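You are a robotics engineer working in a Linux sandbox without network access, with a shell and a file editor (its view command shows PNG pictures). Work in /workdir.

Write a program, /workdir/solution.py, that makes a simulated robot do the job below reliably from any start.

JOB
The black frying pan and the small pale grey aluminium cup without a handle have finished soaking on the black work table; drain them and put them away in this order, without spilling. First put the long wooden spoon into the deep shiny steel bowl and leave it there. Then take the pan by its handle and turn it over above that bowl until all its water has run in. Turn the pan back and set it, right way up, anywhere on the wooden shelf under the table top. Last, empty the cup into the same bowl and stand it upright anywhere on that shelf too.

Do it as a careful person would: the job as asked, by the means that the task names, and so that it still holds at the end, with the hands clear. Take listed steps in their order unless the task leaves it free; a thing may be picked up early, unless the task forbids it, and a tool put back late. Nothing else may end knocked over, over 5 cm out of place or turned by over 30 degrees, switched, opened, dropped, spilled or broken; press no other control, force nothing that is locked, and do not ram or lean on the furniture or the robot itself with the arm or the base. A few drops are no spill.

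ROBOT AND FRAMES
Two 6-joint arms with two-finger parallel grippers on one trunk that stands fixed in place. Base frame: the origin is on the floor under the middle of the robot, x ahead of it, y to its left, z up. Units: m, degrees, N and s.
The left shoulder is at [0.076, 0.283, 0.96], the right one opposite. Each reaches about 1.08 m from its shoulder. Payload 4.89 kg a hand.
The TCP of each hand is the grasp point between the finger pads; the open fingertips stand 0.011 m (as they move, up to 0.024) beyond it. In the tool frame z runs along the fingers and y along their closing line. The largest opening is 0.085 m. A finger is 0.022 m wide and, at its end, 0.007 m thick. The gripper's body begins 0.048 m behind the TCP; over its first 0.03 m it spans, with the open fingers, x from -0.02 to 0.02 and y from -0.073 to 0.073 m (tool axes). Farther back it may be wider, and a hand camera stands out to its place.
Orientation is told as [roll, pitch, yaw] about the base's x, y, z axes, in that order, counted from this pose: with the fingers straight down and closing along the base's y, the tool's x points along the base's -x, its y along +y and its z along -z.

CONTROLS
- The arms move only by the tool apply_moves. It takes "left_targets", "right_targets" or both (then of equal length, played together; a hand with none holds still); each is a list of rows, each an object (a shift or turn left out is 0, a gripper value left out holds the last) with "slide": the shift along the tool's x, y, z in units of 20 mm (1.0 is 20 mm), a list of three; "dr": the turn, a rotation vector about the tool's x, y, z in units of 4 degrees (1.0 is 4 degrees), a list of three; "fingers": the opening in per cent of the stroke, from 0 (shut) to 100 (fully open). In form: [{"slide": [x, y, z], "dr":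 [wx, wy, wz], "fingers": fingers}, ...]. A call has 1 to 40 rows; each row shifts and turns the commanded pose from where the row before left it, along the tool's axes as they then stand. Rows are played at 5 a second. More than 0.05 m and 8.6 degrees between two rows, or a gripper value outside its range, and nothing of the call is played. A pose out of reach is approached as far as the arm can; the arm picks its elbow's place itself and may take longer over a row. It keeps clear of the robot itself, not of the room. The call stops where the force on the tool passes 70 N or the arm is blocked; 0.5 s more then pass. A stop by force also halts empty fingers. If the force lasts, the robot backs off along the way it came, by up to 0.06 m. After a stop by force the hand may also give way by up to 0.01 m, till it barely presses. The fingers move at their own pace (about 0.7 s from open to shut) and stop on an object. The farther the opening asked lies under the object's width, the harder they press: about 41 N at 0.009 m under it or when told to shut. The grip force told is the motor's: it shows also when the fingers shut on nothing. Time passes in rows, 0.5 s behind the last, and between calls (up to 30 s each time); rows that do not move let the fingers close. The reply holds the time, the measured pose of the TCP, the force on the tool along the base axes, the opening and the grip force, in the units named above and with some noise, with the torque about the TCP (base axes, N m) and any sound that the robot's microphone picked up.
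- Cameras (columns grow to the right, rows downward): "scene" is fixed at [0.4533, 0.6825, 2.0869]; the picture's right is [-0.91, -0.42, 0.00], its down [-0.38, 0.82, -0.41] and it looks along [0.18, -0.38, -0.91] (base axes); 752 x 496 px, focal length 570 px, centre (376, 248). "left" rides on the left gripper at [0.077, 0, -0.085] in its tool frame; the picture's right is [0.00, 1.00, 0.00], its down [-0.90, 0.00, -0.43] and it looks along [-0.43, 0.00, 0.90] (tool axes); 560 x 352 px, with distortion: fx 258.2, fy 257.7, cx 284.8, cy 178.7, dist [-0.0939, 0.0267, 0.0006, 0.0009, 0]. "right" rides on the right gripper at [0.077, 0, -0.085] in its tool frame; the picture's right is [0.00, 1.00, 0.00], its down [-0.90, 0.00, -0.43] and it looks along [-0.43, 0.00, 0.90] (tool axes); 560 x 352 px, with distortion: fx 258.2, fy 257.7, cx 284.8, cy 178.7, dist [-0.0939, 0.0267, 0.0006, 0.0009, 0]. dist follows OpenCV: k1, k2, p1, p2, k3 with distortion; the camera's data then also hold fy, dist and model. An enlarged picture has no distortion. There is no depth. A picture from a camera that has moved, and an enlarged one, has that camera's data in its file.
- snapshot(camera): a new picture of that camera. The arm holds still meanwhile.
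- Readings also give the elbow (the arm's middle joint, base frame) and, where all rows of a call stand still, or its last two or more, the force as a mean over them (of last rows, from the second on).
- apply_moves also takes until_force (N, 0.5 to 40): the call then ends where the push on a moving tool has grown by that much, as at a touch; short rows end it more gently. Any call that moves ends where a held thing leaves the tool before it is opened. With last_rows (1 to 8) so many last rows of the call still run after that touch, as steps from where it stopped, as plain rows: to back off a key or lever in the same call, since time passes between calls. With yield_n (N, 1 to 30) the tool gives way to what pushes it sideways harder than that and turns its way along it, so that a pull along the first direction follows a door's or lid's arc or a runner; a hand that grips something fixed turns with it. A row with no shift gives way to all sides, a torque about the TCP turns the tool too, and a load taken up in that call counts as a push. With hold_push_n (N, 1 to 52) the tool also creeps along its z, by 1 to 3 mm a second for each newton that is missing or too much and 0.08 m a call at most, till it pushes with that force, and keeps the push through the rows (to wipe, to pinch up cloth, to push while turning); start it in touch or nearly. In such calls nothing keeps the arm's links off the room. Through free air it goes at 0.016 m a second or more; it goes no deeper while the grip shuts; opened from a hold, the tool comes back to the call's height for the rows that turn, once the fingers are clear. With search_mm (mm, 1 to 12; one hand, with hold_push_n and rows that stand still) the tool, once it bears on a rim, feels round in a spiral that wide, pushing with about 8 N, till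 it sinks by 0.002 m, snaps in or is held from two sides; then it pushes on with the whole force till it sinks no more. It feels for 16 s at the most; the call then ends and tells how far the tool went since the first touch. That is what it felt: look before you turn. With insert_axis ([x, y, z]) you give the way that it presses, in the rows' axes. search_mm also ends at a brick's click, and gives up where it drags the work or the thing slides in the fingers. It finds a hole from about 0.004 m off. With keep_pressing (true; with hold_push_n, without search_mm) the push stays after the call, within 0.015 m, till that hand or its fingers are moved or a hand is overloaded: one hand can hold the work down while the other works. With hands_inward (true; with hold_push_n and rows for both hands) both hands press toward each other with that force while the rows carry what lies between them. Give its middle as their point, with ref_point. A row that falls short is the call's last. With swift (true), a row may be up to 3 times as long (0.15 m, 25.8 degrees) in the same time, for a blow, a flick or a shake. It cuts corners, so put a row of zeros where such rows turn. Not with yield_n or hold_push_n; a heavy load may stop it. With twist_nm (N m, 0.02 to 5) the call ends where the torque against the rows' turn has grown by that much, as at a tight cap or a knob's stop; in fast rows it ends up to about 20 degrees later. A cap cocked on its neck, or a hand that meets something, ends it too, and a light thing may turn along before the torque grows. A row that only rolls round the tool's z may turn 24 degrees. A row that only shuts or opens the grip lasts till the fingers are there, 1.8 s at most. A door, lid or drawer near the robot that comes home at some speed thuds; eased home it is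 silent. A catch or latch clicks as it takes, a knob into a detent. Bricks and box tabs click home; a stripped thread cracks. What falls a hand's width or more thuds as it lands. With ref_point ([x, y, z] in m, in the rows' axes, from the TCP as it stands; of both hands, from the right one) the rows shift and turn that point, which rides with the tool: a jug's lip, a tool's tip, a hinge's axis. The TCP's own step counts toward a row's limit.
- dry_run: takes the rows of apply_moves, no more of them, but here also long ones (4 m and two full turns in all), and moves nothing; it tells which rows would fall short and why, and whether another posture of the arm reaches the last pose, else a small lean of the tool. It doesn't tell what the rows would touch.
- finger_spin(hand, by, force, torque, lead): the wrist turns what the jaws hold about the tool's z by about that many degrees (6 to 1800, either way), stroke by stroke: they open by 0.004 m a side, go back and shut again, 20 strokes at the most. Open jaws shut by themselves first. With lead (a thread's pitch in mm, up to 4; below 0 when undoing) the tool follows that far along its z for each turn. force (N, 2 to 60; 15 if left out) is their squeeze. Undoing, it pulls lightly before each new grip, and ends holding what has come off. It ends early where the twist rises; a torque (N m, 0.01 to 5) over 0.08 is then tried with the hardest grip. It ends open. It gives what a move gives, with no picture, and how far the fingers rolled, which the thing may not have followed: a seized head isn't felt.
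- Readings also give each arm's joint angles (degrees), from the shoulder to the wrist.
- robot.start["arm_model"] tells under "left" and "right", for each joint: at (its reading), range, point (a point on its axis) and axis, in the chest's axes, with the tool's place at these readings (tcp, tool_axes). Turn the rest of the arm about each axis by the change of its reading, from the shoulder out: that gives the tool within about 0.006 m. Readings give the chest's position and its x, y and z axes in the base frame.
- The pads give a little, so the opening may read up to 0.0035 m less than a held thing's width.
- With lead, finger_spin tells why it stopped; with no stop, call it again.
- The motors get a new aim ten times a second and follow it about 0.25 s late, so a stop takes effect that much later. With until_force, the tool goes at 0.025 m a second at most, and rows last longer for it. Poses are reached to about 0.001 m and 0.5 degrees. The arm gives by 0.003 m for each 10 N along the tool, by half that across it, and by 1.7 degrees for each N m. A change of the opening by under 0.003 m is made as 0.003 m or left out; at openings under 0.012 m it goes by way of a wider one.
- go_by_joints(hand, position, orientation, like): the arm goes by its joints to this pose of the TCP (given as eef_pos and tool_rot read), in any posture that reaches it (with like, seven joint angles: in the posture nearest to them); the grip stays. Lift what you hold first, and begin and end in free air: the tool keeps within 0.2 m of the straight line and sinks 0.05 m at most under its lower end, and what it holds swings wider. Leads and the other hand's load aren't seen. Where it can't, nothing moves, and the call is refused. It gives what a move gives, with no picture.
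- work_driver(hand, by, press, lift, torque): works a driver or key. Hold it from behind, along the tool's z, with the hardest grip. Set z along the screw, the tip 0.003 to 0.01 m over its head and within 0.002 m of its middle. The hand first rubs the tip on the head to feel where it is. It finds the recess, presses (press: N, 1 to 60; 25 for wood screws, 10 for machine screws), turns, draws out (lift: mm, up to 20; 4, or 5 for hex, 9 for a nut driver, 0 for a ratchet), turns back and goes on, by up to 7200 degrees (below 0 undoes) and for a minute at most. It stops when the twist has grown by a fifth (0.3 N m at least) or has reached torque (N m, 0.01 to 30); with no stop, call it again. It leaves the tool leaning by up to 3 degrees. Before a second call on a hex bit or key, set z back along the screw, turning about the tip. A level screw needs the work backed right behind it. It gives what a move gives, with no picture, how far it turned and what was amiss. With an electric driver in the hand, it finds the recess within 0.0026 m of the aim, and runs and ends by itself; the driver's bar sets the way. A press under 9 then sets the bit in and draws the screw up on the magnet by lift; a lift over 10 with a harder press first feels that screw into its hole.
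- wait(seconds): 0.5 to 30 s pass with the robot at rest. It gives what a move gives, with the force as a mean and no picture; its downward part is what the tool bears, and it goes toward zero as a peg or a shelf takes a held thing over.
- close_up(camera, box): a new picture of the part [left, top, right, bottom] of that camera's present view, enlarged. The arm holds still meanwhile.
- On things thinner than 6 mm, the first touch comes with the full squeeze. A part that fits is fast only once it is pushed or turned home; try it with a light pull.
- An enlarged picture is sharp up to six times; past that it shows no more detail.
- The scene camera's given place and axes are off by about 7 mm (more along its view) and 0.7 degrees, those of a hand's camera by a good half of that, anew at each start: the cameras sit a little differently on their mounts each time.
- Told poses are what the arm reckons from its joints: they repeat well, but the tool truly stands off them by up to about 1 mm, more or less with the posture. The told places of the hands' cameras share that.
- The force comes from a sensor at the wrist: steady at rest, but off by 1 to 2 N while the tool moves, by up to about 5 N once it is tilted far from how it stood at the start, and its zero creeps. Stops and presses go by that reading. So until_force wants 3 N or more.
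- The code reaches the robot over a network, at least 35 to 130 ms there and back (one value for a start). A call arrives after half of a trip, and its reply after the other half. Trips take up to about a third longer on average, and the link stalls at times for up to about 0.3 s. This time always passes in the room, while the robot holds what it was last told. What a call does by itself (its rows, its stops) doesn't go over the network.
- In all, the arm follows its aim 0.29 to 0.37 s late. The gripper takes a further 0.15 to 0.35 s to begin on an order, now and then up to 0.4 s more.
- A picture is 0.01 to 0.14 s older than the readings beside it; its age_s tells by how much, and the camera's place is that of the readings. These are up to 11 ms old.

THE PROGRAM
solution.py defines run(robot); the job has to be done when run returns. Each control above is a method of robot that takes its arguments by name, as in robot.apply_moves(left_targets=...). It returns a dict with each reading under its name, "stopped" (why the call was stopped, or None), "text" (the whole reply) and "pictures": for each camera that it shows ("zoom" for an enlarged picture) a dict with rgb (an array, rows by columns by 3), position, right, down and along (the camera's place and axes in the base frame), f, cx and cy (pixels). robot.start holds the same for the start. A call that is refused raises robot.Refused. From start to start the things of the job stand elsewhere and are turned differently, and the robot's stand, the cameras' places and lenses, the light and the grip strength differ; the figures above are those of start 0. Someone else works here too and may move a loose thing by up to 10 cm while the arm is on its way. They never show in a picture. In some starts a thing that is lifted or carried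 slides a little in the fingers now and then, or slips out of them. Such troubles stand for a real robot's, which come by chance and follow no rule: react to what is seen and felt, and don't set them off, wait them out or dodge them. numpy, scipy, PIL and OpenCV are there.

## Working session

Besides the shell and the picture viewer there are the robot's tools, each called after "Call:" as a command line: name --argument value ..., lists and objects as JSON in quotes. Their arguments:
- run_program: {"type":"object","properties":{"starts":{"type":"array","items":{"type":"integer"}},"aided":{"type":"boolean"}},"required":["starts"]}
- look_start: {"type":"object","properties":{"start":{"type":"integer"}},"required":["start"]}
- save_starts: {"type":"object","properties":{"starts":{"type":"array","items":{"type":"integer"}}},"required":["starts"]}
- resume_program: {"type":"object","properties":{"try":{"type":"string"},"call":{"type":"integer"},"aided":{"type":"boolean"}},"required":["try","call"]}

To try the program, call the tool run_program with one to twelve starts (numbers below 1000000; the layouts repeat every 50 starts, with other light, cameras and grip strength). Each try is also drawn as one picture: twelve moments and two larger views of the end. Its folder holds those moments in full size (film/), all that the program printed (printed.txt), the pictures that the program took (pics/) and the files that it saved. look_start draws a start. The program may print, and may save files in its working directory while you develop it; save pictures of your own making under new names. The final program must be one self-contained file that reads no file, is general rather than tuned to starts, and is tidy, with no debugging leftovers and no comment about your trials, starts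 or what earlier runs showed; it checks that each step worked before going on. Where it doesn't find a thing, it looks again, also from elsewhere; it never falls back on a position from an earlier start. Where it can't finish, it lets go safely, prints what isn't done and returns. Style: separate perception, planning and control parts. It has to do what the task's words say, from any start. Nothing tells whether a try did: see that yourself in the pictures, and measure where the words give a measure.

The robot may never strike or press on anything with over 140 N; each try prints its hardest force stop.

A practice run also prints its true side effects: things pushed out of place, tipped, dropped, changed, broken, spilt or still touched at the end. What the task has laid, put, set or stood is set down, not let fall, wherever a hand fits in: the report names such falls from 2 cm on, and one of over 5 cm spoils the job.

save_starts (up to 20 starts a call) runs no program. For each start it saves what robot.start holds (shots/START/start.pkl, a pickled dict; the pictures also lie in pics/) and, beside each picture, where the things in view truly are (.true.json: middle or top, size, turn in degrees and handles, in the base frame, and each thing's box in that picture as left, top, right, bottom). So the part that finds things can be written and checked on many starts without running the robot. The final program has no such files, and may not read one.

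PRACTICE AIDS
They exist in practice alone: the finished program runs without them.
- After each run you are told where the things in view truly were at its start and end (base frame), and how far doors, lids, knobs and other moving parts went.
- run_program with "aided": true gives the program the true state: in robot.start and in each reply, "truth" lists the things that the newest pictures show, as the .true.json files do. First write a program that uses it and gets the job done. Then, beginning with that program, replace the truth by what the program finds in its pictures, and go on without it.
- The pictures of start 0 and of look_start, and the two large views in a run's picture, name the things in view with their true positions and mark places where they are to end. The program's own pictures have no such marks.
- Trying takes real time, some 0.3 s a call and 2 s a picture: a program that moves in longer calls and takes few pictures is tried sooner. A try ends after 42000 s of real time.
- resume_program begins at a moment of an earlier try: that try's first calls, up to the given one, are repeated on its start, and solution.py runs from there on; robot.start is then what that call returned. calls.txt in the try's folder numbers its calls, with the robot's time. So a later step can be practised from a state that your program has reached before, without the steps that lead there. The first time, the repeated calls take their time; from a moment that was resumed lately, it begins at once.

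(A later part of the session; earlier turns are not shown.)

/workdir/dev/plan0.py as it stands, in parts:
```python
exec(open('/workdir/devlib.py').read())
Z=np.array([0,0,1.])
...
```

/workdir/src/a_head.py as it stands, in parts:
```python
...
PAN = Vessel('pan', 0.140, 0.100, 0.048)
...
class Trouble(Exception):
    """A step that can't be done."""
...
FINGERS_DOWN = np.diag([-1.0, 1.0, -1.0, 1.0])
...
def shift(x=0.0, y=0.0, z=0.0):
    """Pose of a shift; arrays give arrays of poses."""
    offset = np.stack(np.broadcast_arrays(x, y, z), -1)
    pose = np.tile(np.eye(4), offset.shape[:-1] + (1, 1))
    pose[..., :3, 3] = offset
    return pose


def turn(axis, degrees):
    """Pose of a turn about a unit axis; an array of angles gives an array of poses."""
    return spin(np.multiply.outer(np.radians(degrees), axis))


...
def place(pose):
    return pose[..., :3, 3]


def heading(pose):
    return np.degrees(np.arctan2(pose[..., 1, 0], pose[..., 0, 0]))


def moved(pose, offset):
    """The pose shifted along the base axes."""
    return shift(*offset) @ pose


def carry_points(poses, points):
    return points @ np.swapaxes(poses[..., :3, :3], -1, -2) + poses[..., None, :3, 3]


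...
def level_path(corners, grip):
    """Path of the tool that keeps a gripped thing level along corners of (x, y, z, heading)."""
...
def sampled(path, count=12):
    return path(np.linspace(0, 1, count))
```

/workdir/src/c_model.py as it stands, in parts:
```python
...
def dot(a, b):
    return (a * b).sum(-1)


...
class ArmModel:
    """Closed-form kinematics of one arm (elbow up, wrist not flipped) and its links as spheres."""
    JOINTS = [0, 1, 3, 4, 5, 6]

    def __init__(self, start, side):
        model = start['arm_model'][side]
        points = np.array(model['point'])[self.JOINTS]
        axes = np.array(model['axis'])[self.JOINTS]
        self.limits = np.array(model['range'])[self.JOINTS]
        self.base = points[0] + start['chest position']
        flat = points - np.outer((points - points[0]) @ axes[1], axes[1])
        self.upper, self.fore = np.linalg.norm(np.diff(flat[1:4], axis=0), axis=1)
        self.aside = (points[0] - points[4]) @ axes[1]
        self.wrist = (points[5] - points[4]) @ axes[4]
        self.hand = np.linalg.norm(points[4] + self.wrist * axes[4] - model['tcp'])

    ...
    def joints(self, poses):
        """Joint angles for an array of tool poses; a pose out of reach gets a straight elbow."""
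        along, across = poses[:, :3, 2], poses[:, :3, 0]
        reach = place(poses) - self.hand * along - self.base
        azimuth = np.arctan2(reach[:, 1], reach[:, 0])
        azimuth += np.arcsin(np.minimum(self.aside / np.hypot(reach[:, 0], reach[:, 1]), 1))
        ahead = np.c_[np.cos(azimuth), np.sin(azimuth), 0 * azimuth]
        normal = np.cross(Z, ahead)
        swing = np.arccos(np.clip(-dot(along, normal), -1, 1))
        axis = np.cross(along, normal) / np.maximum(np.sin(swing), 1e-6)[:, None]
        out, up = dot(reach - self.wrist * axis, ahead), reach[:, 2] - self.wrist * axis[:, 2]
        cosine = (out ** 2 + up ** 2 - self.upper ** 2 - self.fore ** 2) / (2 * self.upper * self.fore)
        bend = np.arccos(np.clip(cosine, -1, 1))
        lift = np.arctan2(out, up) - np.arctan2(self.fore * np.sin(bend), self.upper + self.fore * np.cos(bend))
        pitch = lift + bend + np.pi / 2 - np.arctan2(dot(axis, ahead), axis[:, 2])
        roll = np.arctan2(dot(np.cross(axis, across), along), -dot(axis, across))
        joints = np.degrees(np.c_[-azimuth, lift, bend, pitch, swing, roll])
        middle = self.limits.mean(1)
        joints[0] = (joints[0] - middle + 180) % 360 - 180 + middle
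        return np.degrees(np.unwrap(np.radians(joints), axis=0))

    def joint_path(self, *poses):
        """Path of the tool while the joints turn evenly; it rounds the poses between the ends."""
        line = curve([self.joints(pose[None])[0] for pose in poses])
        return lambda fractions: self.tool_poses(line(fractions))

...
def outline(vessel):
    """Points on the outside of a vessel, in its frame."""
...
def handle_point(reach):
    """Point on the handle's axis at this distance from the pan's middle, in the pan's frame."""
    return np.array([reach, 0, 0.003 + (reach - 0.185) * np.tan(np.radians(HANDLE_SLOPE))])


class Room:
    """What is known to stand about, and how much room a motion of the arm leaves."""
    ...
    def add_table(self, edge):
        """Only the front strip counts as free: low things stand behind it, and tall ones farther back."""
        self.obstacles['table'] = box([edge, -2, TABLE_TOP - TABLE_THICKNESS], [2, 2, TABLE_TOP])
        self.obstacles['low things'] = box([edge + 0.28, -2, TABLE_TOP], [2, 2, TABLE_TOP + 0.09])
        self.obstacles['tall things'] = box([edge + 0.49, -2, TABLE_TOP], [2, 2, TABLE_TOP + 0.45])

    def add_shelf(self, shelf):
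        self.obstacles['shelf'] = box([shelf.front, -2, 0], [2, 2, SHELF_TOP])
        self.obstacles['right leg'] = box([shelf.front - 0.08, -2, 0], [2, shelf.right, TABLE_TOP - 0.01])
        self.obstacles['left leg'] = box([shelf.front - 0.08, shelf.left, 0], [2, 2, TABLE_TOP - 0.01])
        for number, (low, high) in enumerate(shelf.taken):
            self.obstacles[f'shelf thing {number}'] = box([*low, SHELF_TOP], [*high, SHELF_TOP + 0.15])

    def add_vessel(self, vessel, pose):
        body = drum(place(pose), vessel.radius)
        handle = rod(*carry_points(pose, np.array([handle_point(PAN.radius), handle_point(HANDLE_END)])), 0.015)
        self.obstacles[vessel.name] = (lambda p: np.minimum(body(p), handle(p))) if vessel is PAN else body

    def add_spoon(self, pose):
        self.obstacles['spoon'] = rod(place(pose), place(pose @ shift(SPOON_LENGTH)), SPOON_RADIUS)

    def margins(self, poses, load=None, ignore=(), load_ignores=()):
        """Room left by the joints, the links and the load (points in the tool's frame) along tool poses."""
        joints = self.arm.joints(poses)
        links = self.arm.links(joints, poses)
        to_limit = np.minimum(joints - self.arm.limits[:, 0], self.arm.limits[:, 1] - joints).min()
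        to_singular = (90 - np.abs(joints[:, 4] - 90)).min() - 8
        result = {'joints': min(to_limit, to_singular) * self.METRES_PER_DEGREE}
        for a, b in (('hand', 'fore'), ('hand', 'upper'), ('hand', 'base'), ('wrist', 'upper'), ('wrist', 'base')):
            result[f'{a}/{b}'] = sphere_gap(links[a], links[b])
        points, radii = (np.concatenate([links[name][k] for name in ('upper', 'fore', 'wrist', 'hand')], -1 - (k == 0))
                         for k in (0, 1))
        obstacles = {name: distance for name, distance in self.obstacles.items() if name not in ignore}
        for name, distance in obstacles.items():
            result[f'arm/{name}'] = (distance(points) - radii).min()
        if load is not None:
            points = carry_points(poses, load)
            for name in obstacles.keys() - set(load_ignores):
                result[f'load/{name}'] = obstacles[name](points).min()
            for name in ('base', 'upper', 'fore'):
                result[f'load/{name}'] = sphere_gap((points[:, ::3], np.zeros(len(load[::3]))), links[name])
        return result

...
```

```bash
cd /workdir; cat > /tmp/t2.py <<'E'
import pickle,time
exec(open('/workdir/src/a_head.py').read()); exec(open('/workdir/src/c_model.py').read())
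st=pickle.load(open(f'/workdir/shots/0/start.pkl','rb')); A=ArmModel(st,'left')
from types import SimpleNamespace as NS
def cupgrip(side,gam,flip=0): return shift(-0.005,side*0.039,0.002)@turn(X,-side*8)@turn(Y,-gam)@turn(Z,flip)@FINGERS_DOWN
for off in (0,0.1,0.2):
    room=Room(A); room.add_table(0.57); room.add_shelf(NS(front=0.73,right=0.12+off,left=1.06+off,taken=[((0.85,0.68+off),(1.15,1.05+off))]))
    room.add_vessel(PAN,shift(0.865,0.48+off,0.473)@turn(Z,-202))
    for y in (0.23,0.26,0.75,0.85):
      for gam in (15,25,35,45):
        res=[]
        for eta,side in product(range(-75,76,15),(1,-1)):
            G=cupgrip(side,gam); P=shift(np.array([0.785,0.785,0.7]),y+off,np.array([0.505,0.54,0.55]))@turn(Z,eta)@G
            m=room.margins(P); k=min(m,key=m.get); res.append((round(m[k],3),eta,side,k))
        res.sort(reverse=True); print(off,y,gam,[(float(a),b,c,d) for a,b,c,d in res[:3]])
E
python3 /tmp/t2.py
```

```text
0 0.23 15 [(-0.014, 30, 1, 'arm/table'), (-0.015, -45, -1, 'arm/table'), (-0.016, 45, 1, 'arm/table')]
0 0.23 25 [(0.003, -45, -1, 'arm/table'), (0.003, -60, -1, 'arm/table'), (0.001, 30, 1, 'arm/table')]
0 0.23 35 [(0.021, -45, -1, 'arm/table'), (0.02, 15, 1, 'arm/table'), (0.02, -30, -1, 'arm/table')]
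0 0.23 45 [(0.031, -30, -1, 'arm/table'), (0.03, 15, 1, 'arm/table'), (0.03, -45, -1, 'arm/table')]
0 0.26 15 [(-0.012, 30, 1, 'arm/table'), (-0.013, 45, 1, 'arm/table'), (-0.013, -45, -1, 'arm/table')]
0 0.26 25 [(0.007, -45, -1, 'arm/table'), (0.007, -60, -1, 'arm/table'), (0.005, 30, 1, 'arm/table')]
0 0.26 35 [(0.024, -45, -1, 'arm/table'), (0.023, 15, 1, 'arm/table'), (0.023, -30, -1, 'arm/table')]
0 0.26 45 [(0.034, -45, -1, 'arm/table'), (0.033, 0, 1, 'arm/table'), (0.033, -30, -1, 'arm/table')]
0 0.75 15 [(0.043, 60, 1, 'arm/table'), (0.043, 45, 1, 'arm/table'), (0.043, 30, 1, 'arm/table')]
0 0.75 25 [(0.059, 45, 1, 'arm/table'), (0.059, 30, 1, 'arm/table'), (0.059, 15, 1, 'arm/table')]
0 0.75 35 [(0.067, -45, -1, 'joints'), (0.065, -30, -1, 'joints'), (0.063, -15, -1, 'joints')]
0 0.75 45 [(0.062, -45, -1, 'joints'), (0.062, -60, -1, 'joints'), (0.058, -30, -1, 'joints')]
0 0.85 15 [(0.043, 75, 1, 'arm/table'), (0.043, 60, 1, 'arm/table'), (0.043, 45, 1, 'arm/table')]
0 0.85 25 [(0.059, 45, 1, 'arm/table'), (0.059, 30, 1, 'joints'), (0.059, 0, -1, 'arm/table')]
0 0.85 35 [(0.06, -30, -1, 'joints'), (0.06, -45, -1, 'joints'), (0.059, -15, -1, 'joints')]
0 0.85 45 [(0.055, -45, -1, 'joints'), (0.054, -30, -1, 'joints'), (0.051, -15, -1, 'joints')]
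0.1 0.23 15 [(-0.004, 30, 1, 'arm/table'), (-0.005, 45, 1, 'arm/table'), (-0.005, -60, -1, 'arm/table')]
0.1 0.23 25 [(0.018, -45, -1, 'arm/table'), (0.017, -60, -1, 'arm/table'), (0.015, 15, 1, 'arm/table')]
0.1 0.23 35 [(0.034, -45, -1, 'arm/table'), (0.033, 0, 1, 'arm/table'), (0.032, 15, 1, 'arm/table')]
0.1 0.23 45 [(0.046, -60, -1, 'arm/table'), (0.045, -45, -1, 'arm/table'), (0.038, 15, 1, 'arm/table')]
0.1 0.26 15 [(-0.0, 30, 1, 'arm/table'), (-0.001, 45, 1, 'arm/table'), (-0.001, -60, -1, 'arm/table')]
0.1 0.26 25 [(0.023, -45, -1, 'arm/table'), (0.021, -60, -1, 'arm/table'), (0.02, 15, 1, 'arm/table')]
0.1 0.26 35 [(0.04, -45, -1, 'arm/table'), (0.038, 0, 1, 'arm/table'), (0.037, 15, 1, 'arm/table')]
0.1 0.26 45 [(0.053, -60, -1, 'arm/table'), (0.046, -45, -1, 'arm/table'), (0.041, -30, 1, 'arm/table')]
0.1 0.75 15 [(0.043, 75, 1, 'arm/table'), (0.043, 60, 1, 'arm/table'), (0.043, 45, 1, 'arm/table')]
0.1 0.75 25 [(0.059, 45, 1, 'arm/table'), (0.059, 30, 1, 'joints'), (0.059, 0, -1, 'arm/table')]
0.1 0.75 35 [(0.06, -30, -1, 'joints'), (0.06, -45, -1, 'joints'), (0.059, -15, -1, 'joints')]
0.1 0.75 45 [(0.055, -45, -1, 'joints'), (0.054, -30, -1, 'joints'), (0.051, -15, -1, 'joints')]
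0.1 0.85 15 [(0.043, 75, 1, 'arm/table'), (0.043, 60, 1, 'arm/table'), (0.043, 45, 1, 'arm/table')]
0.1 0.85 25 [(0.054, -15, -1, 'joints'), (0.054, -30, -1, 'joints'), (0.053, 0, -1, 'joints')]
0.1 0.85 35 [(0.05, -15, -1, 'joints'), (0.05, -30, -1, 'joints'), (0.049, 0, -1, 'joints')]
0.1 0.85 45 [(0.044, -30, -1, 'joints'), (0.043, -15, -1, 'joints'), (0.042, 0, -1, 'joints')]
0.2 0.23 15 [(0.01, 30, 1, 'arm/table'), (0.01, -60, -1, 'arm/table'), (0.009, 45, 1, 'arm/table')]
0.2 0.23 25 [(0.034, -45, -1, 'arm/table'), (0.033, 15, 1, 'arm/table'), (0.031, -60, -1, 'arm/table')]
0.2 0.23 35 [(0.051, 0, 1, 'arm/table'), (0.051, -60, -1, 'arm/table'), (0.05, 15, 1, 'arm/table')]
0.2 0.23 45 [(0.065, -60, -1, 'arm/table'), (0.051, -45, -1, 'arm/table'), (0.048, -30, 1, 'arm/table')]
0.2 0.26 15 [(0.015, 30, 1, 'arm/table'), (0.015, -60, -1, 'arm/table'), (0.014, 45, 1, 'arm/table')]
0.2 0.26 25 [(0.039, -45, -1, 'arm/table'), (0.038, 15, 1, 'arm/table'), (0.035, 30, 1, 'arm/table')]
0.2 0.26 35 [(0.059, -45, -1, 'arm/table'), (0.057, -60, -1, 'arm/table'), (0.056, 15, 1, 'arm/table')]
0.2 0.26 45 [(0.061, -60, -1, 'arm/pan'), (0.054, -45, -1, 'arm/table'), (0.049, -30, 1, 'arm/pan')]
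0.2 0.75 15 [(0.043, 75, 1, 'arm/table'), (0.043, 60, 1, 'arm/table'), (0.043, 45, 1, 'arm/table')]
0.2 0.75 25 [(0.054, -15, -1, 'joints'), (0.054, -30, -1, 'joints'), (0.053, 0, -1, 'joints')]
0.2 0.75 35 [(0.05, -15, -1, 'joints'), (0.05, -30, -1, 'joints'), (0.049, 0, -1, 'joints')]
0.2 0.75 45 [(0.044, -30, -1, 'joints'), (0.043, -15, -1, 'joints'), (0.042, 0, -1, 'joints')]
0.2 0.85 15 [(0.034, -15, -1, 'joints'), (0.033, 0, -1, 'joints'), (0.032, -30, -1, 'joints')]
0.2 0.85 25 [(0.036, 0, -1, 'joints'), (0.036, -15, -1, 'joints'), (0.034, 75, 1, 'joints')]
0.2 0.85 35 [(0.034, 0, -1, 'joints'), (0.033, 15, -1, 'joints'), (0.033, -15, -1, 'joints')]
0.2 0.85 45 [(0.028, 0, -1, 'joints'), (0.027, 15, -1, 'joints'), (0.027, -15, -1, 'joints')]
```

```bash
cd /workdir; cat > src/d_plan.py <<'E'
# ================================================================================================
# Planning: grips and motions. A grip is the tool's pose in the frame of the thing it holds.
# ================================================================================================
AMPLE = 0.05
SPOON_HOLD, SPOON_LEAN = 0.22, 48.0
PAN_TURNED_OVER, CUP_TURNED_OVER = 140.0, 120.0


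def best(what, options, margin, cost=lambda option: 0.0, least=0.008):
    """The option that leaves most room, up to an ample margin, at least cost."""
    rated = [(margin(option), option) for option in options]
    rated = [(min(room, AMPLE) - cost(option), option) for room, option in rated if room >= least]
    if not rated:
        raise Trouble(f'there is no room to {what}')
    return max(rated, key=lambda pair: pair[0])[1]


def load_of(vessel, grip):
    return carry_points(inverse(grip), outline(vessel))


def pan_pinch(lean):
    """From above on the handle. It can't bear the pan, but slides and turns it on the table."""
    return shift(*handle_point(0.18)) @ turn(Y, -lean) @ turn(Z, 180) @ FINGERS_DOWN


def pan_grip(slant=39.0, rise=28.0):
    """Slantwise on the handle, so that its end bears on the gripper's body and the pan can't droop."""
    handle = shift(*handle_point(0.185)) @ turn(Y, -HANDLE_SLOPE)
    return handle @ turn(X, -rise) @ turn(Z, -slant) @ turn(Y, -90) @ turn(Z, 180) @ turn(Z, -90) @ shift(z=-0.005)


def cup_grip(lean, flip):
    """On the cup's wall, opposite the lip that it will pour over."""
    return (shift(-0.0002 * lean, 0.002 - CUP.radius, 0.002) @ turn(X, 8) @ turn(Y, -lean)
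            @ turn(Z, flip) @ FINGERS_DOWN)


def pouring_poses(vessel, bowl, angle, rolls):
    """Poses of a vessel that rolls about its lip (its +y side), which stays low over the bowl's middle."""
    tilted = turn(X, -np.asarray(rolls, float)) @ shift(y=-vessel.radius)
    lowest = carry_points(tilted, outline(vessel))[..., 2].min(-1)
    height = 0.02 - lowest + 0.0005 * np.maximum(np.asarray(rolls) - 90, 0)
    return shift(*place(bowl)) @ turn(Z, angle) @ shift(0, -0.015, height) @ tilted


def spoon_in_bowl(bowl, angle):
    """The spoon with its tip just over the bowl's bottom and its shaft just over the rim."""
    return shift(*place(bowl)) @ turn(Z, angle) @ shift(-0.025, 0, 0.012 - BOWL.height) @ turn(Y, -SPOON_LEAN)


def corner(pose, near=0.0):
    """A level pose as (x, y, z, heading), with the heading that lies within half a turn of near."""
    return np.r_[place(pose), (heading(pose) - near + 180) % 360 - 180 + near]


class Planner:
    """Chooses among ways to do each step by the room that they leave."""
    PAN_HEADING = -200.0

    def __init__(self, arm, room):
        self.arm, self.room = arm, room
        self.edge = self.shelf = None

    def transit(self, start, goal, load=None, ignore=()):
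        """Path through free air: direct, else over the things, else round the table's edge."""
        ways = [[]] + [[moved(start, rise * Z), moved(goal, rise * Z)] for rise in (0.08, 0.16)]
        if min(place(start)[2], place(goal)[2]) < TABLE_TOP:
            for back, y, low in product((0.13, 0.2), (0.3, 0.5, 0.7), (0.6, 0.7)):
                gates = [shift(self.edge - back, y, z) @ turn(Y, -10) @ FINGERS_DOWN for z in (low, 1.2)]
                ways.append(gates if place(start)[2] < place(goal)[2] else gates[::-1])
        needed = min(AMPLE, self.room.margin(np.array([start, goal]), load, ignore)) - 0.01
        rated = []
        for way in ways:
            path = self.arm.joint_path(start, *way, goal)
            rated.append((self.room.margin(sampled(path, 25), load, ignore), path))
            if rated[-1][0] >= needed:
                return path
        margin, path = max(rated, key=lambda pair: pair[0])
        if margin < 0.008:
            raise Trouble('there is no free way for the arm')
        return path

    def pour_margin(self, vessel, grip, bowl, angle):
        rolls = np.linspace(0, PAN_TURNED_OVER if vessel is PAN else CUP_TURNED_OVER, 9)
        return self.room.margin(pouring_poses(vessel, bowl, angle, rolls) @ grip, load_of(vessel, grip),
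                                ignore=('pan', vessel.name), load_ignores=('bowl',))

    def pan_pour(self, grip, bowl):
        """Heading of the pan's handle while it pours."""
        return best('turn the pan over', np.arange(-240.0, -169, 10), lambda angle: self.pour_margin(PAN, grip, bowl, angle),
                    lambda angle: abs(angle - self.PAN_HEADING) * 1e-4)

    def spoon_place(self, spoon, bowl, cup):
        """Grip for the spoon and the way it leans in the bowl: out of the pan's way and not over the cup."""
        def margin(option):
            flip, angle = option
            grip, goal = spoon_grip(flip), spoon_in_bowl(bowl, angle)
            taking = self.room.margin(np.array([spoon @ grip, goal @ grip]), ignore=('spoon', 'pan', 'bowl'))
            return min(taking, pan_room[angle], cup_room[angle])

        def spoon_grip(flip):
            return shift(SPOON_HOLD) @ turn(Z, flip) @ FINGERS_DOWN
        pan_room, cup_room, angles = {}, {}, np.arange(-180.0, 180, 15)
        for angle in angles:
            self.room.add_spoon(spoon_in_bowl(bowl, angle) @ turn(Y, 5))
            pan_room[angle] = max(self.pour_margin(PAN, pan_grip(), bowl, turn_to) for turn_to in (-230, -210, -190))
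            cup_room[angle] = 0.01 + self.room.obstacles['spoon'](place(cup) + 0.1 * Z) / 4
        del self.room.obstacles['spoon']
        flip, angle = best('lean the spoon in the bowl', product((0, 180), angles), margin,
                           lambda option: abs(option[1] + 20) * 1e-4 - option[0] * 1e-5)
        return spoon_grip(flip), angle

    def pan_slide(self, pan, bowl):
        """Grip and corners to slide the pan to a free spot and turn its handle toward the robot."""
        start = corner(pan, -60)
        x = self.edge + PAN.foot_radius + 0.01
        y = max(start[1], place(bowl)[1] + BOWL.radius + HANDLE_END + 0.06, self.shelf.right + 0.62)
        way = y - start[1]
        corners = [start, [x, start[1] + 0.1 * way, start[2], start[3]], [x, start[1] + 0.5 * way, start[2], start[3] - 12],
                   [x, y, start[2], min(start[3] - 45, -45)], [x, y, start[2], -110], [x, y, start[2], -178]]
        ignore = ('pan', 'low things')
        lean = best('slide the pan', (11, 20, 30),
                    lambda lean: self.room.margin(sampled(level_path(corners, pan_pinch(lean)), 20), ignore=ignore),
                    lambda lean: lean * 1e-3)
        return pan_pinch(lean), corners

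    def shelf_spot(self, vessel, grip, headings):
        """Where the vessel is to stand on the shelf, as (x, y, z, heading)."""
        def margin(spot):
            poses = level_path([spot, spot + [0, 0, 0.04, 0], spot + [-0.1, 0, 0.05, 0]], grip)
            return self.room.margin(sampled(poses, 3), load_of(vessel, grip), (vessel.name,), ('shelf',))
        x = self.shelf.front + vessel.foot_radius + 0.035
        spots = [np.array([x, y, SHELF_TOP + vessel.height, angle]) for angle in headings
                 for y in np.arange(self.shelf.right + vessel.radius, self.shelf.left - vessel.radius, 0.02)]
        rated = [(margin(spot), spot) for spot in spots]
        return best(f'stand the {vessel.name} on the shelf', rated, lambda pair: pair[0], lambda pair: -0.1 * pair[0])[1]

    def shelf_route(self, vessel, grip, start, spot):
        """Corners from over the table, round its edge, to just over the spot on the shelf."""
        def corners(option):
            back, y, angle, rise = option
            x, goal = self.edge - vessel.radius - back, spot + [0, 0, 0.025, 0]
            angle += spot[3]
            return [start, [x, y, start[2] + 0.02, angle], [x, y, start[2] - 0.1, angle], [x, y, spot[2] + rise, angle],
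                    goal + [-0.1, 0, 0.025, 0], goal]

        def margin(option):
            poses = sampled(level_path(corners(option), grip), 30)
            return self.room.margin(poses, load_of(vessel, grip), (vessel.name,), ('shelf', 'bowl'))
        options = product((0.06, 0.1), (0.45, 0.55, 0.65), (-35, -20, 0, 20), (0.1, 0.18))
        return corners(best(f'bring the {vessel.name} to the shelf', options, margin))

    def cup_moves(self, cup, bowl):
        """Grip, heading to take the cup at and heading to pour at."""
        def margin(option):
            (lean, flip), take, pour = option
            if min(taking[lean, flip, take], pouring[lean, flip, pour]) < AMPLE / 4:
                return -1.0
            joints = self.arm.joints(shift(*place(cup)) @ turn(Z, np.linspace(take, pour, 5)) @ cup_grip(lean, flip))
            wound = (self.arm.limits[5, 1] - np.abs(joints[:, 5]).max()) * Room.METRES_PER_DEGREE
            return min(taking[lean, flip, take], pouring[lean, flip, pour], wound)
        taking, pouring = {}, {}
        grips, angles = ((25, 0), (-25, 180)), np.arange(-360.0, 361, 20)
        for (lean, flip), angle in product(grips, angles[:18]):
            grip = cup_grip(lean, flip)
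            over = shift(*place(cup)) @ shift(z=np.array([0, 0.06])) @ turn(Z, angle) @ grip
            rooms = self.room.margin(over, ignore=('cup',)), self.pour_margin(CUP, grip, bowl, angle)
            for lap in (0, 360, 720):
                taking[lean, flip, angle + lap], pouring[lean, flip, angle + lap] = rooms
        options = [(grip, take, pour) for grip in grips for take in angles[9:27] for pour in angles if abs(pour - take) <= 120]
        grip, take, pour = best('take and empty the cup', options, margin, lambda option: abs(option[1] - option[2]) * 5e-5)
        return cup_grip(*grip), take, pour


E
cat > dev/offl.py <<'E'
import pickle,time,json,glob,sys
for f in ('a_head','c_model','d_plan'): exec(open(f'/workdir/src/{f}.py').read())
from types import SimpleNamespace as NS
def layout(k):
    T={}
    for f in glob.glob(f'/workdir/shots/{k}/pics/*.true.json'):
        for t in json.load(open(f))['things']: T[t['name'].split()[-1]]=t
    return T
def setup(k):
    st=pickle.load(open(f'/workdir/shots/{k}/start.pkl','rb')); A=ArmModel(st,'left'); T=layout(k)
    off=round(T['pan']['centre'][1]-0.5,1) if 'pan' in T else round(T['spoon']['centre'][1]-0.5,1)
    room=Room(A); P=Planner(A,room); P.edge=0.57; P.shelf=NS(front=0.73,right=0.12+off,left=1.06+off,taken=[((0.85,0.68+off),(1.15,1.05+off))])
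    room.add_table(0.57); room.add_shelf(P.shelf)
    pan=shift(0.73,0.5+off,0.976); bowl=shift(*T['bowl']['centre'][:2],1.029); cup=shift(*T['cup']['centre'][:2],1.008)
    spoon=shift(0.731,0.35+off,0.985)@turn(Z,90)
    for v,p in((PAN,pan),(BOWL,bowl),(CUP,cup)): room.add_vessel(v,p)
    return st,A,room,P,off,pan,bowl,cup,spoon
def worst(m): k=min(m,key=m.get); return f'{m[k]:.3f}({k})'
E
cat > /tmp/t3.py <<'E'
exec(open('/workdir/dev/offl.py').read())
import importlib.util
g={}; exec(open('/workdir/devlib.py').read(),g)
print((pan_grip()[:3,:3]-g['hgrasp'](0,39,28,-1,12)).round(2))
for k in map(int,sys.argv[1:]):
  try:
    st,A,room,P,off,pan,bowl,cup,spoon=setup(k); t0=time.time(); s=f'{k} off{off} b{place(bowl)[:2]} c{place(cup)[:2]} '
    G,lean=P.spoon_place(spoon,bowl,cup); room.add_spoon(spoon_in_bowl(bowl,lean)@turn(Y,5)); s+=f'lean {lean} fl{G[0,0]:.0f} '
    pg,cs=P.pan_slide(pan,bowl); G=pan_grip()
    a=P.pan_pour(G,bowl); s+=f'pour {a} {P.pour_margin(PAN,G,bowl,a):.3f} '
    spot=P.shelf_spot(PAN,G,(-210,-200,-190)); st0=corner(pouring_poses(PAN,bowl,a,[0])[0],-200)
    r=P.shelf_route(PAN,G,st0,spot); s+=f'spot {spot.round(2)} {np.round(r[3],2)} '+worst(room.margins(sampled(level_path(r,G),60),load_of(PAN,G),('pan',),('shelf','bowl')))
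    room.add_vessel(PAN,shift(*spot[:3])@turn(Z,spot[3]))
    G,take,pour=P.cup_moves(cup,bowl); s+=f'\n      cup {G[0,2]:.1f} {take} {pour} {P.pour_margin(CUP,G,bowl,pour):.3f} '
    base=0 if G[0,2]>0 else 180*np.sign(pour)
    spot=P.shelf_spot(CUP,G,base+np.arange(-45,46,22.5)); st0=corner(pouring_poses(CUP,bowl,pour,[0])[0],pour)
    r=P.shelf_route(CUP,G,st0,spot); s+=f'spot {spot.round(2)} {np.round(r[3],2)} '+worst(room.margins(sampled(level_path(r,G),60),load_of(CUP,G),('cup',),('shelf','bowl')))
  except (Trouble,KeyError) as e: s+=repr(e)
  print(s,round(time.time()-t0,1))
E
python3 /tmp/t3.py 0 4 12 21 32 33 36
```

```text
[[ 1.38  0.37  0.  ]
 [ 1.37 -0.94  0.  ]
 [-0.45 -1.73  0.  ]]
0 off0.0 b[0.679 0.142] c[ 0.671 -0.114] lean -120.0 fl1 pour -220.0 0.031 spot [   0.86    0.48    0.47 -200.  ] [   0.37    0.65    0.57 -235.  ] 0.031(load/low things)
      cup -0.4 100.0 100.0 0.013 spot [  0.78   0.68   0.5  157.5 ] [  0.47   0.65   0.6  137.5 ] 0.024(load/shelf thing 0) 1.4
4 off0.0 b[0.819 0.223] c[ 0.677 -0.109] lean -30.0 fl-1 pour -210.0 0.024 spot [   0.86    0.48    0.47 -200.  ] [   0.37    0.55    0.57 -220.  ] 0.024(load/tall things)Trouble('there is no room to take and empty the cup') 0.8
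12 off0.0 b[0.749 0.22 ] c[ 0.749 -0.188] lean -90.0 fl-1 pour -220.0 0.031 spot [   0.86    0.48    0.47 -200.  ] [   0.37    0.65    0.57 -235.  ] 0.031(load/low things)Trouble('there is no room to take and empty the cup') 0.8
21 off0.0 b[0.672 0.233] c[ 0.629 -0.188] lean -30.0 fl-1 pour -220.0 0.018 spot [   0.86    0.48    0.47 -200.  ] [   0.37    0.65    0.57 -235.  ] 0.031(load/low things)
      cup 0.4 -40.0 -40.0 0.013 spot [  0.78   0.68   0.5  -22.5 ] [  0.47   0.65   0.6  -57.5 ] 0.024(load/shelf thing 0) 1.4
32 off0.2 b[0.79  0.426] c[0.666 0.182] lean -75.0 fl-1 pour -200.0 0.031 spot [   0.86    0.64    0.47 -200.  ] [   0.37    0.65    0.57 -235.  ] 0.031(load/low things)Trouble('there is no room to take and empty the cup') 0.8
33 off0.1 b[0.77 0.3 ] c[0.624 0.327] lean -75.0 fl-1 pour -210.0 0.031 spot [   0.86    0.58    0.47 -200.  ] [   0.37    0.65    0.57 -235.  ] 0.031(load/low things)
      cup 0.4 -20.0 -20.0 0.013 spot [  0.78   0.38   0.5  -45.  ] [  0.47   0.45   0.6  -80.  ] 0.022(load/spoon) 1.4
36 off0.0 b[0.643 0.215] c[0.809 0.157] lean -30.0 fl-1 pour -220.0 0.018 spot [   0.86    0.48    0.47 -200.  ] [   0.37    0.65    0.57 -235.  ] 0.032(load/low things)
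      cup -0.4 120.0 120.0 0.013 spot [  0.78   0.68   0.5  157.5 ] [  0.47   0.65   0.6  137.5 ] 0.024(load/shelf thing 0) 1.4
```

```bash
cd /workdir; sed -i 's/ @ turn(Y, -90) @ turn(Z, 180) @ turn(Z, -90)/ @ turn(Y, -90) @ turn(Z, -90)/' src/d_plan.py; cat > /tmp/t4.py <<'E'
exec(open('/workdir/dev/offl.py').read())
g={}; exec(open('/workdir/devlib.py').read(),g)
print(abs(pan_grip()[:3,:3]-g['hgrasp'](0,39,28,-1,12)).max())
for k in (0,4):
    st,A,room,P,off,pan,bowl,cup,spoon=setup(k)
    for lean,flip in ((25,0),(-25,180)):
      G=cup_grip(lean,flip)
      for a in range(-180,180,30):
        ps=pouring_poses(CUP,bowl,a,np.linspace(0,120,9))@G
        print(k,lean,a,worst(room.margins(ps,load_of(CUP,G),('pan','cup'),('bowl',))),A.joints(ps)[[0,-1]].round().tolist())
E
python3 /tmp/t4.py
```

```text
3.3306690738754696e-16
0 25 -180 -0.238(joints) [[1.0, 37.0, 39.0, 51.0, 82.0, 178.0], [26.0, 79.0, 0.0, -35.0, 124.0, 294.0]]
0 25 -150 -0.047(hand/fore) [[-2.0, 22.0, 64.0, 67.0, 72.0, -157.0], [19.0, 79.0, 0.0, -31.0, 104.0, -75.0]]
0 25 -120 -0.017(arm/low things) [[-1.0, 10.0, 83.0, 86.0, 65.0, -125.0], [11.0, 79.0, 0.0, -31.0, 83.0, -83.0]]
0 25 -90 -0.017(arm/low things) [[4.0, 2.0, 95.0, 108.0, 66.0, -85.0], [2.0, 78.0, 0.0, -34.0, 63.0, -91.0]]
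0 25 -60 -0.013(arm/low things) [[14.0, 3.0, 98.0, 124.0, 77.0, -46.0], [-5.0, 78.0, 0.0, -43.0, 42.0, -104.0]]
0 25 -30 0.013(arm/bowl) [[22.0, 11.0, 90.0, 127.0, 94.0, -11.0], [-10.0, 53.0, 55.0, -41.0, 24.0, -136.0]]
0 25 0 -0.006(joints) [[26.0, 21.0, 75.0, 116.0, 108.0, 22.0], [-10.0, 44.0, 91.0, 276.0, 26.0, 148.0]]
0 25 30 0.011(arm/table) [[26.0, 33.0, 54.0, 96.0, 115.0, 53.0], [-0.0, 37.0, 113.0, 264.0, 59.0, 112.0]]
0 25 60 0.013(arm/bowl) [[23.0, 48.0, 26.0, 69.0, 116.0, 82.0], [17.0, 38.0, 111.0, 260.0, 103.0, 95.0]]
0 25 90 -0.023(arm/bowl) [[18.0, 60.0, 0.0, 45.0, 111.0, 109.0], [31.0, 47.0, 88.0, 260.0, 142.0, 72.0]]
0 25 120 -0.064(hand/fore) [[12.0, 60.0, 0.0, 37.0, 103.0, 133.0], [34.0, 64.0, 39.0, 286.0, 160.0, 7.0]]
0 25 150 -0.273(joints) [[6.0, 58.0, 0.0, 32.0, 93.0, 155.0], [32.0, 79.0, 0.0, -48.0, 146.0, 311.0]]
0 -25 -180 -0.056(hand/fore) [[2.0, 6.0, 96.0, 127.0, 84.0, 5.0], [34.0, 75.0, 13.0, -73.0, 159.0, 149.0]]
0 -25 -150 -0.056(hand/fore) [[11.0, 3.0, 99.0, 126.0, 100.0, 40.0], [30.0, 79.0, 0.0, -44.0, 142.0, 107.0]]
0 -25 -120 -0.036(load/fore) [[20.0, 7.0, 92.0, 111.0, 113.0, 79.0], [24.0, 79.0, 0.0, -34.0, 121.0, 93.0]]
0 -25 -90 -0.023(arm/bowl) [[26.0, 16.0, 75.0, 87.0, 116.0, 118.0], [16.0, 79.0, 0.0, -31.0, 100.0, 84.0]]
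0 -25 -60 -0.017(arm/low things) [[27.0, 30.0, 52.0, 65.0, 110.0, 152.0], [8.0, 79.0, 0.0, -31.0, 80.0, 76.0]]
0 -25 -30 -0.017(arm/low things) [[24.0, 49.0, 19.0, 43.0, 100.0, 178.0], [-0.0, 78.0, 0.0, -35.0, 59.0, 68.0]]
0 -25 0 -0.264(joints) [[20.0, 59.0, 0.0, 33.0, 89.0, -159.0], [-7.0, 63.0, 30.0, -30.0, 38.0, -307.0]]
0 -25 30 -0.348(joints) [[14.0, 60.0, 0.0, 36.0, 78.0, -137.0], [-11.0, 48.0, 65.0, -47.0, 21.0, -349.0]]
0 -25 60 -0.012(arm/table) [[8.0, 60.0, 0.0, 43.0, 70.0, -113.0], [-8.0, 41.0, 100.0, 272.0, 32.0, -64.0]]
0 -25 90 0.013(arm/bowl) [[3.0, 39.0, 41.0, 73.0, 65.0, -87.0], [5.0, 36.0, 115.0, 263.0, 70.0, -92.0]]
0 -25 120 0.013(arm/bowl) [[-1.0, 25.0, 66.0, 97.0, 64.0, -58.0], [23.0, 40.0, 106.0, 258.0, 115.0, -109.0]]
0 -25 150 -0.041(arm/bowl) [[-2.0, 14.0, 84.0, 116.0, 71.0, -27.0], [33.0, 52.0, 77.0, 260.0, 149.0, -137.0]]
4 25 -180 -0.247(joints) [[-4.0, 61.0, 0.0, 35.0, 85.0, 173.0], [18.0, 80.0, 0.0, -37.0, 132.0, 298.0]]
4 25 -150 -0.031(load/fore) [[-7.0, 49.0, 19.0, 48.0, 74.0, -162.0], [12.0, 80.0, 0.0, -31.0, 110.0, -73.0]]
4 25 -120 -0.073(arm/tall things) [[-8.0, 29.0, 57.0, 75.0, 66.0, -132.0], [5.0, 80.0, 0.0, -30.0, 89.0, -81.0]]
4 25 -90 -0.048(arm/tall things) [[-4.0, 19.0, 75.0, 100.0, 65.0, -94.0], [-3.0, 80.0, 0.0, -32.0, 67.0, -89.0]]
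4 25 -60 -0.019(arm/low things) [[3.0, 17.0, 81.0, 118.0, 73.0, -56.0], [-9.0, 79.0, 0.0, -39.0, 46.0, -101.0]]
4 25 -30 -0.016(arm/low things) [[11.0, 22.0, 75.0, 123.0, 89.0, -21.0], [-14.0, 80.0, 0.0, -61.0, 26.0, -128.0]]
4 25 0 -0.004(arm/low things) [[16.0, 33.0, 58.0, 114.0, 104.0, 11.0], [-15.0, 61.0, 55.0, 265.0, 23.0, 158.0]]
4 25 30 -0.028(arm/table) [[17.0, 49.0, 28.0, 89.0, 113.0, 42.0], [-9.0, 48.0, 90.0, 253.0, 51.0, 117.0]]
4 25 60 -0.033(arm/table) [[15.0, 63.0, 0.0, 63.0, 116.0, 73.0], [5.0, 45.0, 95.0, 250.0, 91.0, 99.0]]
4 25 90 -0.027(arm/table) [[11.0, 64.0, 0.0, 51.0, 113.0, 102.0], [17.0, 53.0, 77.0, 247.0, 131.0, 82.0]]
4 25 120 -0.037(arm/bowl) [[6.0, 63.0, 0.0, 42.0, 106.0, 127.0], [23.0, 82.0, 11.0, 246.0, 158.0, 38.0]]
4 25 150 -0.298(joints) [[0.0, 62.0, 0.0, 37.0, 96.0, 150.0], [22.0, 80.0, 0.0, -57.0, 153.0, 324.0]]
4 -25 -180 -0.042(hand/fore) [[-6.0, 22.0, 74.0, 121.0, 80.0, -2.0], [23.0, 85.0, 0.0, 256.0, 160.0, -180.0]]
4 -25 -150 -0.051(hand/fore) [[1.0, 17.0, 81.0, 124.0, 96.0, 31.0], [21.0, 80.0, 0.0, -51.0, 149.0, 117.0]]
4 -25 -120 -0.023(load/fore) [[9.0, 19.0, 77.0, 113.0, 110.0, 67.0], [16.0, 80.0, 0.0, -35.0, 128.0, 96.0]]
4 -25 -90 -0.059(arm/bowl) [[15.0, 28.0, 61.0, 89.0, 116.0, 106.0], [10.0, 80.0, 0.0, -30.0, 106.0, 86.0]]
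4 -25 -60 -0.073(arm/tall things) [[17.0, 46.0, 27.0, 59.0, 112.0, 141.0], [2.0, 80.0, 0.0, -30.0, 85.0, 78.0]]
4 -25 -30 -0.026(arm/low things) [[16.0, 61.0, 0.0, 38.0, 103.0, 170.0], [-5.0, 80.0, 0.0, -33.0, 63.0, 70.0]]
4 -25 0 -0.257(joints) [[12.0, 62.0, 0.0, 36.0, 92.0, -166.0], [-11.0, 79.0, 0.0, -41.0, 42.0, -303.0]]
4 -25 30 -0.328(joints) [[7.0, 63.0, 0.0, 38.0, 81.0, -143.0], [-15.0, 80.0, 0.0, -71.0, 23.0, -339.0]]
4 -25 60 -0.004(joints) [[2.0, 63.0, 0.0, 44.0, 72.0, -119.0], [-14.0, 55.0, 69.0, 261.0, 28.0, -56.0]]
4 -25 90 -0.030(arm/table) [[-3.0, 63.0, 0.0, 53.0, 65.0, -93.0], [-5.0, 46.0, 94.0, 253.0, 61.0, -88.0]]
4 -25 120 -0.032(arm/table) [[-7.0, 51.0, 23.0, 77.0, 64.0, -64.0], [9.0, 47.0, 92.0, 249.0, 102.0, -104.0]]
4 -25 150 -0.023(arm/table) [[-8.0, 33.0, 57.0, 106.0, 69.0, -33.0], [20.0, 58.0, 66.0, 245.0, 139.0, -124.0]]
```

```bash
cd /workdir; cat > /tmp/t5.py <<'E'
exec(open('/workdir/dev/offl.py').read())
def grip(s,phi,lean,flip):
    # pinch at -y, tool points to s*x; lip phi from the pinch toward s*x
    return turn(Z,s*(180-phi))@shift(-0.0002*s*lean,0.002-CUP.radius,0.002)@turn(X,8)@turn(Y,-s*lean)@turn(Z,flip+(180 if s<0 else 0))@FINGERS_DOWN
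for k in (0,4,32):
    st,A,room,P,off,pan,bowl,cup,spoon=setup(k)
    for phi,lean,s,flip in product((90,130),(25,40),(1,-1),(0,180)):
      G=grip(s,phi,lean,flip); out=[]
      for a in range(-180,180,20):
        ps=pouring_poses(CUP,bowl,a,np.linspace(0,115,9))@G
        m=room.margins(ps,load_of(CUP,G),('pan','cup'),('bowl',))
        if min(m.values())>0.015: out.append(f'{a}:{min(m.values())*1000:.0f}')
      print(k,phi,lean,s,flip,' '.join(out))
E
python3 /tmp/t5.py
```

```text
0 90 25 1 0 -20:39
0 90 25 1 180 
0 90 25 -1 0 -40:39 -20:30
0 90 25 -1 180 
0 90 40 1 0 -20:52 120:18 140:20
0 90 40 1 180 -180:20 -20:20 120:20 140:20
0 90 40 -1 0 -40:62 -20:39 0:15
0 90 40 -1 180 -40:20 -20:20 0:15 160:20
0 130 25 1 0 -40:30 -20:21 20:24
0 130 25 1 180 20:24
0 130 25 -1 0 -20:40 0:24 120:21
0 130 25 -1 180 -20:24 0:24 120:21
0 130 40 1 0 -40:41 20:33
0 130 40 1 180 20:33
0 130 40 -1 0 -20:47 120:49 140:27
0 130 40 -1 180 -20:29 120:44 140:27
4 90 25 1 0 
4 90 25 1 180 
4 90 25 -1 0 -20:35
4 90 25 -1 180 
4 90 40 1 0 
4 90 40 1 180 -180:20
4 90 40 -1 0 -20:40 0:19
4 90 40 -1 180 -20:20 0:19
4 130 25 1 0 
4 130 25 1 180 
4 130 25 -1 0 
4 130 25 -1 180 
4 130 40 1 0 -20:19
4 130 40 1 180 
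4 130 40 -1 0 
4 130 40 -1 180 
32 90 25 1 0 
32 90 25 1 180 
32 90 25 -1 0 0:33
32 90 25 -1 180 
32 90 40 1 0 160:29
32 90 40 1 180 -160:20 160:20
32 90 40 -1 0 -20:39 0:42 20:16
32 90 40 -1 180 -20:20 0:20 20:16
32 130 25 1 0 0:24
32 130 25 1 180 
32 130 25 -1 0 
32 130 25 -1 180 
32 130 40 1 0 -20:23
32 130 40 1 180 
32 130 40 -1 0 160:37
32 130 40 -1 180 160:37
```

```bash
cd /workdir; python3 - <<'E'
import re
p='src/c_model.py'; s=open(p).read()
s=s.replace('''    """Closed-form kinematics of one arm (elbow up, wrist not flipped) and its links as spheres."""''','''    """Closed-form kinematics of the left arm (elbow up) and its links as spheres."""''')
s=s.replace('''    def __init__(self, start, side):
        model = start['arm_model'][side]''','''    def __init__(self, start):
        model = start['arm_model']['left']
        self.flipped = False''')
s=s.replace('''        swing = np.arccos(np.clip(-dot(along, normal), -1, 1))
        axis = np.cross(along, normal) / np.maximum(np.sin(swing), 1e-6)[:, None]''','''        swing = np.arccos(np.clip(-dot(along, normal), -0.999999, 0.999999)) * (-1 if self.flipped else 1)
        axis = np.cross(along, normal) / np.sin(swing)[:, None]''')
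s=s.replace("(90 - np.abs(joints[:, 4] - 90))","(90 - np.abs(np.abs(joints[:, 4]) - 90))")
open(p,'w').write(s)
p='src/d_plan.py'; s=open(p).read()
a=s.index('def cup_grip'); b=s.index('def spoon_in_bowl')
s=s[:a]+'''def cup_grip(dip=15.0):
    """From the side, camera on top, low down where the cup is narrow enough for the jaws."""
    return shift(z=0.035 - CUP.height) @ turn(Y, dip - 90) @ turn(Z, 180) @ FINGERS_DOWN @ shift(z=-0.005)


def pouring_poses(vessel, bowl, angle, rolls, side=1):
    """Poses of a vessel that rolls about its lip (on its +y or -y side), which stays low over the bowl's middle."""
    rolls = np.asarray(rolls, float)
    tilted = turn(X, -side * rolls) @ shift(y=-side * vessel.radius)
    lowest = carry_points(tilted, outline(vessel))[..., 2].min(-1)
    room_for_hand = np.interp(rolls, (90, 140), (0.02, 0.045)) if vessel is PAN else np.interp(rolls, (45, 90, 120), (0.02, 0.05, 0.06))
    height = np.maximum(0.02 - lowest, room_for_hand)
    return shift(*place(bowl)) @ turn(Z, angle) @ shift(0, -side * 0.015, height) @ tilted


'''+s[b:]
s=s.replace('''    def pour_margin(self, vessel, grip, bowl, angle):''','''    def pour_margin(self, vessel, grip, bowl, angle, side=1):''').replace("pouring_poses(vessel, bowl, angle, rolls) @ grip","pouring_poses(vessel, bowl, angle, rolls, side) @ grip")
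a=s.index('    def cup_moves')
s=s[:a]+'''    def cup_approach(self, cup):
        """Heading from which the hand comes at the cup."""
        def margin(angle):
            grasp = shift(*place(cup)) @ turn(Z, angle) @ cup_grip()
            poses = np.array([grasp @ shift(z=-0.09), grasp, moved(grasp, 0.06 * Z), moved(grasp, 0.12 * Z)])
            return self.room.margin(poses, ignore=('cup', 'table'))
        return best('reach the cup', np.arange(-80.0, 81, 10), margin, lambda angle: abs(angle) * 5e-5)

    def cup_pour(self, grip, start, bowl):
        """Side of the cup that pours, and corners that bring it from just over the table to the bowl."""
        def corners(option):
            side, angle, back = option
            goal = corner(pouring_poses(CUP, bowl, angle, [0], side)[0])
            high = np.r_[start[:2], goal[2] + 0.01, start[3]]
            return [start, high, (high + goal) / 2 - [back, 0, 0, 0], goal]

        def margin(option):
            way = self.room.margin(sampled(level_path(corners(option), grip), 16)[1:], load_of(CUP, grip), ('cup', 'table'))
            return min(way + 0.01, self.pour_margin(CUP, grip, bowl, option[1], option[0]))
        options = product((1, -1), np.arange(-60.0, 61, 15), (0.0, 0.12))
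        option = best('empty the cup', options, margin, lambda option: abs(option[1] - start[3]) * 5e-5 + option[2] * 0.02)
        return option[0], corners(option)


'''
open(p,'w').write(s)
E
sed -i "s/ArmModel(st,'left')/ArmModel(st)/" dev/offl.py
cat > /tmp/t3.py <<'E'
exec(open('/workdir/dev/offl.py').read())
for k in map(int,sys.argv[1:]):
  s=str(k); t0=time.time()
  try:
    st,A,room,P,off,pan,bowl,cup,spoon=setup(k);  s=f'{k} off{off} b{place(bowl)[:2]} c{place(cup)[:2]} '
    G,lean=P.spoon_place(spoon,bowl,cup); room.add_spoon(spoon_in_bowl(bowl,lean)@turn(Y,5)); s+=f'lean {lean} fl{G[0,0]:.0f} '
    pg,cs=P.pan_slide(pan,bowl); G=pan_grip()
    a=P.pan_pour(G,bowl); s+=f'pour {a} {P.pour_margin(PAN,G,bowl,a):.3f} '
    spot=P.shelf_spot(PAN,G,(-210,-200,-190)); st0=corner(pouring_poses(PAN,bowl,a,[0])[0],-200)
    r=P.shelf_route(PAN,G,st0,spot); s+=f'spot {spot[[1,3]].round(2)} {np.round(r[3],2)} '+worst(room.margins(sampled(level_path(r,G),60),load_of(PAN,G),('pan',),('shelf','bowl')))
    room.add_vessel(PAN,shift(*spot[:3])@turn(Z,spot[3])); A.flipped=True
    G=cup_grip(); take=P.cup_approach(cup); s+=f'\n      cup {take} '+worst(room.margins((cup@turn(Z,take)@G)[None],ignore=('cup','table')))
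    side,cs=P.cup_pour(G,np.r_[place(cup)+0.02*Z,take],bowl); pour=cs[-1][3]; s+=f' {side} {pour:.0f} '+worst(room.margins(pouring_poses(CUP,bowl,pour,np.linspace(0,120,13),side)@G,load_of(CUP,G),('cup',),('bowl',)))
    spot=P.shelf_spot(CUP,G,np.arange(-45,46,15)); 
    r=P.shelf_route(CUP,G,cs[-1],spot); s+=f' spot {spot[[1,3]].round(2)} {np.round(r[3],2)} '+worst(room.margins(sampled(level_path(r,G),60),load_of(CUP,G),('cup',),('shelf','bowl')))
  except (Trouble,KeyError) as e: s+=repr(e)
  print(s,round(time.time()-t0,1))
E
python3 /tmp/t3.py 0 4 12 21 32 33 36
```

```text
0 off0.0 b[0.679 0.142] c[ 0.671 -0.114] lean -120.0 fl1 pour -220.0 0.031 spot [   0.48 -200.  ] [   0.37    0.65    0.57 -235.  ] 0.031(load/low things)
      cup -20.0 0.028(arm/spoon)Trouble('there is no room to empty the cup') 0.9
4 off0.0 b[0.819 0.223] c[ 0.677 -0.109] lean -30.0 fl-1 pour -210.0 0.024 spot [   0.48 -200.  ] [   0.37    0.55    0.57 -220.  ] 0.024(load/tall things)
      cup -10.0 0.049(arm/right leg)Trouble('there is no room to empty the cup') 0.8
12 off0.0 b[0.749 0.22 ] c[ 0.749 -0.188] lean -75.0 fl-1 pour -210.0 0.031 spot [   0.48 -200.  ] [   0.37    0.65    0.57 -235.  ] 0.031(load/low things)
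      cup -10.0 0.030(arm/right leg)Trouble('there is no room to empty the cup') 0.9
21 off0.0 b[0.672 0.233] c[ 0.629 -0.188] lean -75.0 fl-1 pour -210.0 0.031 spot [   0.48 -200.  ] [   0.37    0.65    0.57 -235.  ] 0.031(load/low things)
      cup -20.0 0.071(arm/right leg)Trouble('there is no room to empty the cup') 0.8
32 off0.2 b[0.79  0.426] c[0.666 0.182] lean -60.0 fl-1 pour -200.0 0.031 spot [   0.64 -200.  ] [   0.37    0.65    0.57 -235.  ] 0.031(load/low things)
      cup 0.0 0.060(arm/right leg)Trouble('there is no room to empty the cup') 0.8
33 off0.1 b[0.77 0.3 ] c[0.624 0.327] lean -75.0 fl-1 pour -200.0 0.031 spot [   0.58 -200.  ] [   0.37    0.65    0.57 -235.  ] 0.031(load/low things)
      cup 0.0 0.077(joints)Trouble('there is no room to empty the cup') 0.8
36 off0.0 b[0.643 0.215] c[0.809 0.157] lean -75.0 fl-1 pour -210.0 0.031 spot [   0.48 -200.  ] [   0.37    0.65    0.57 -235.  ] 0.043(joints)Trouble('there is no room to reach the cup') 0.6
```

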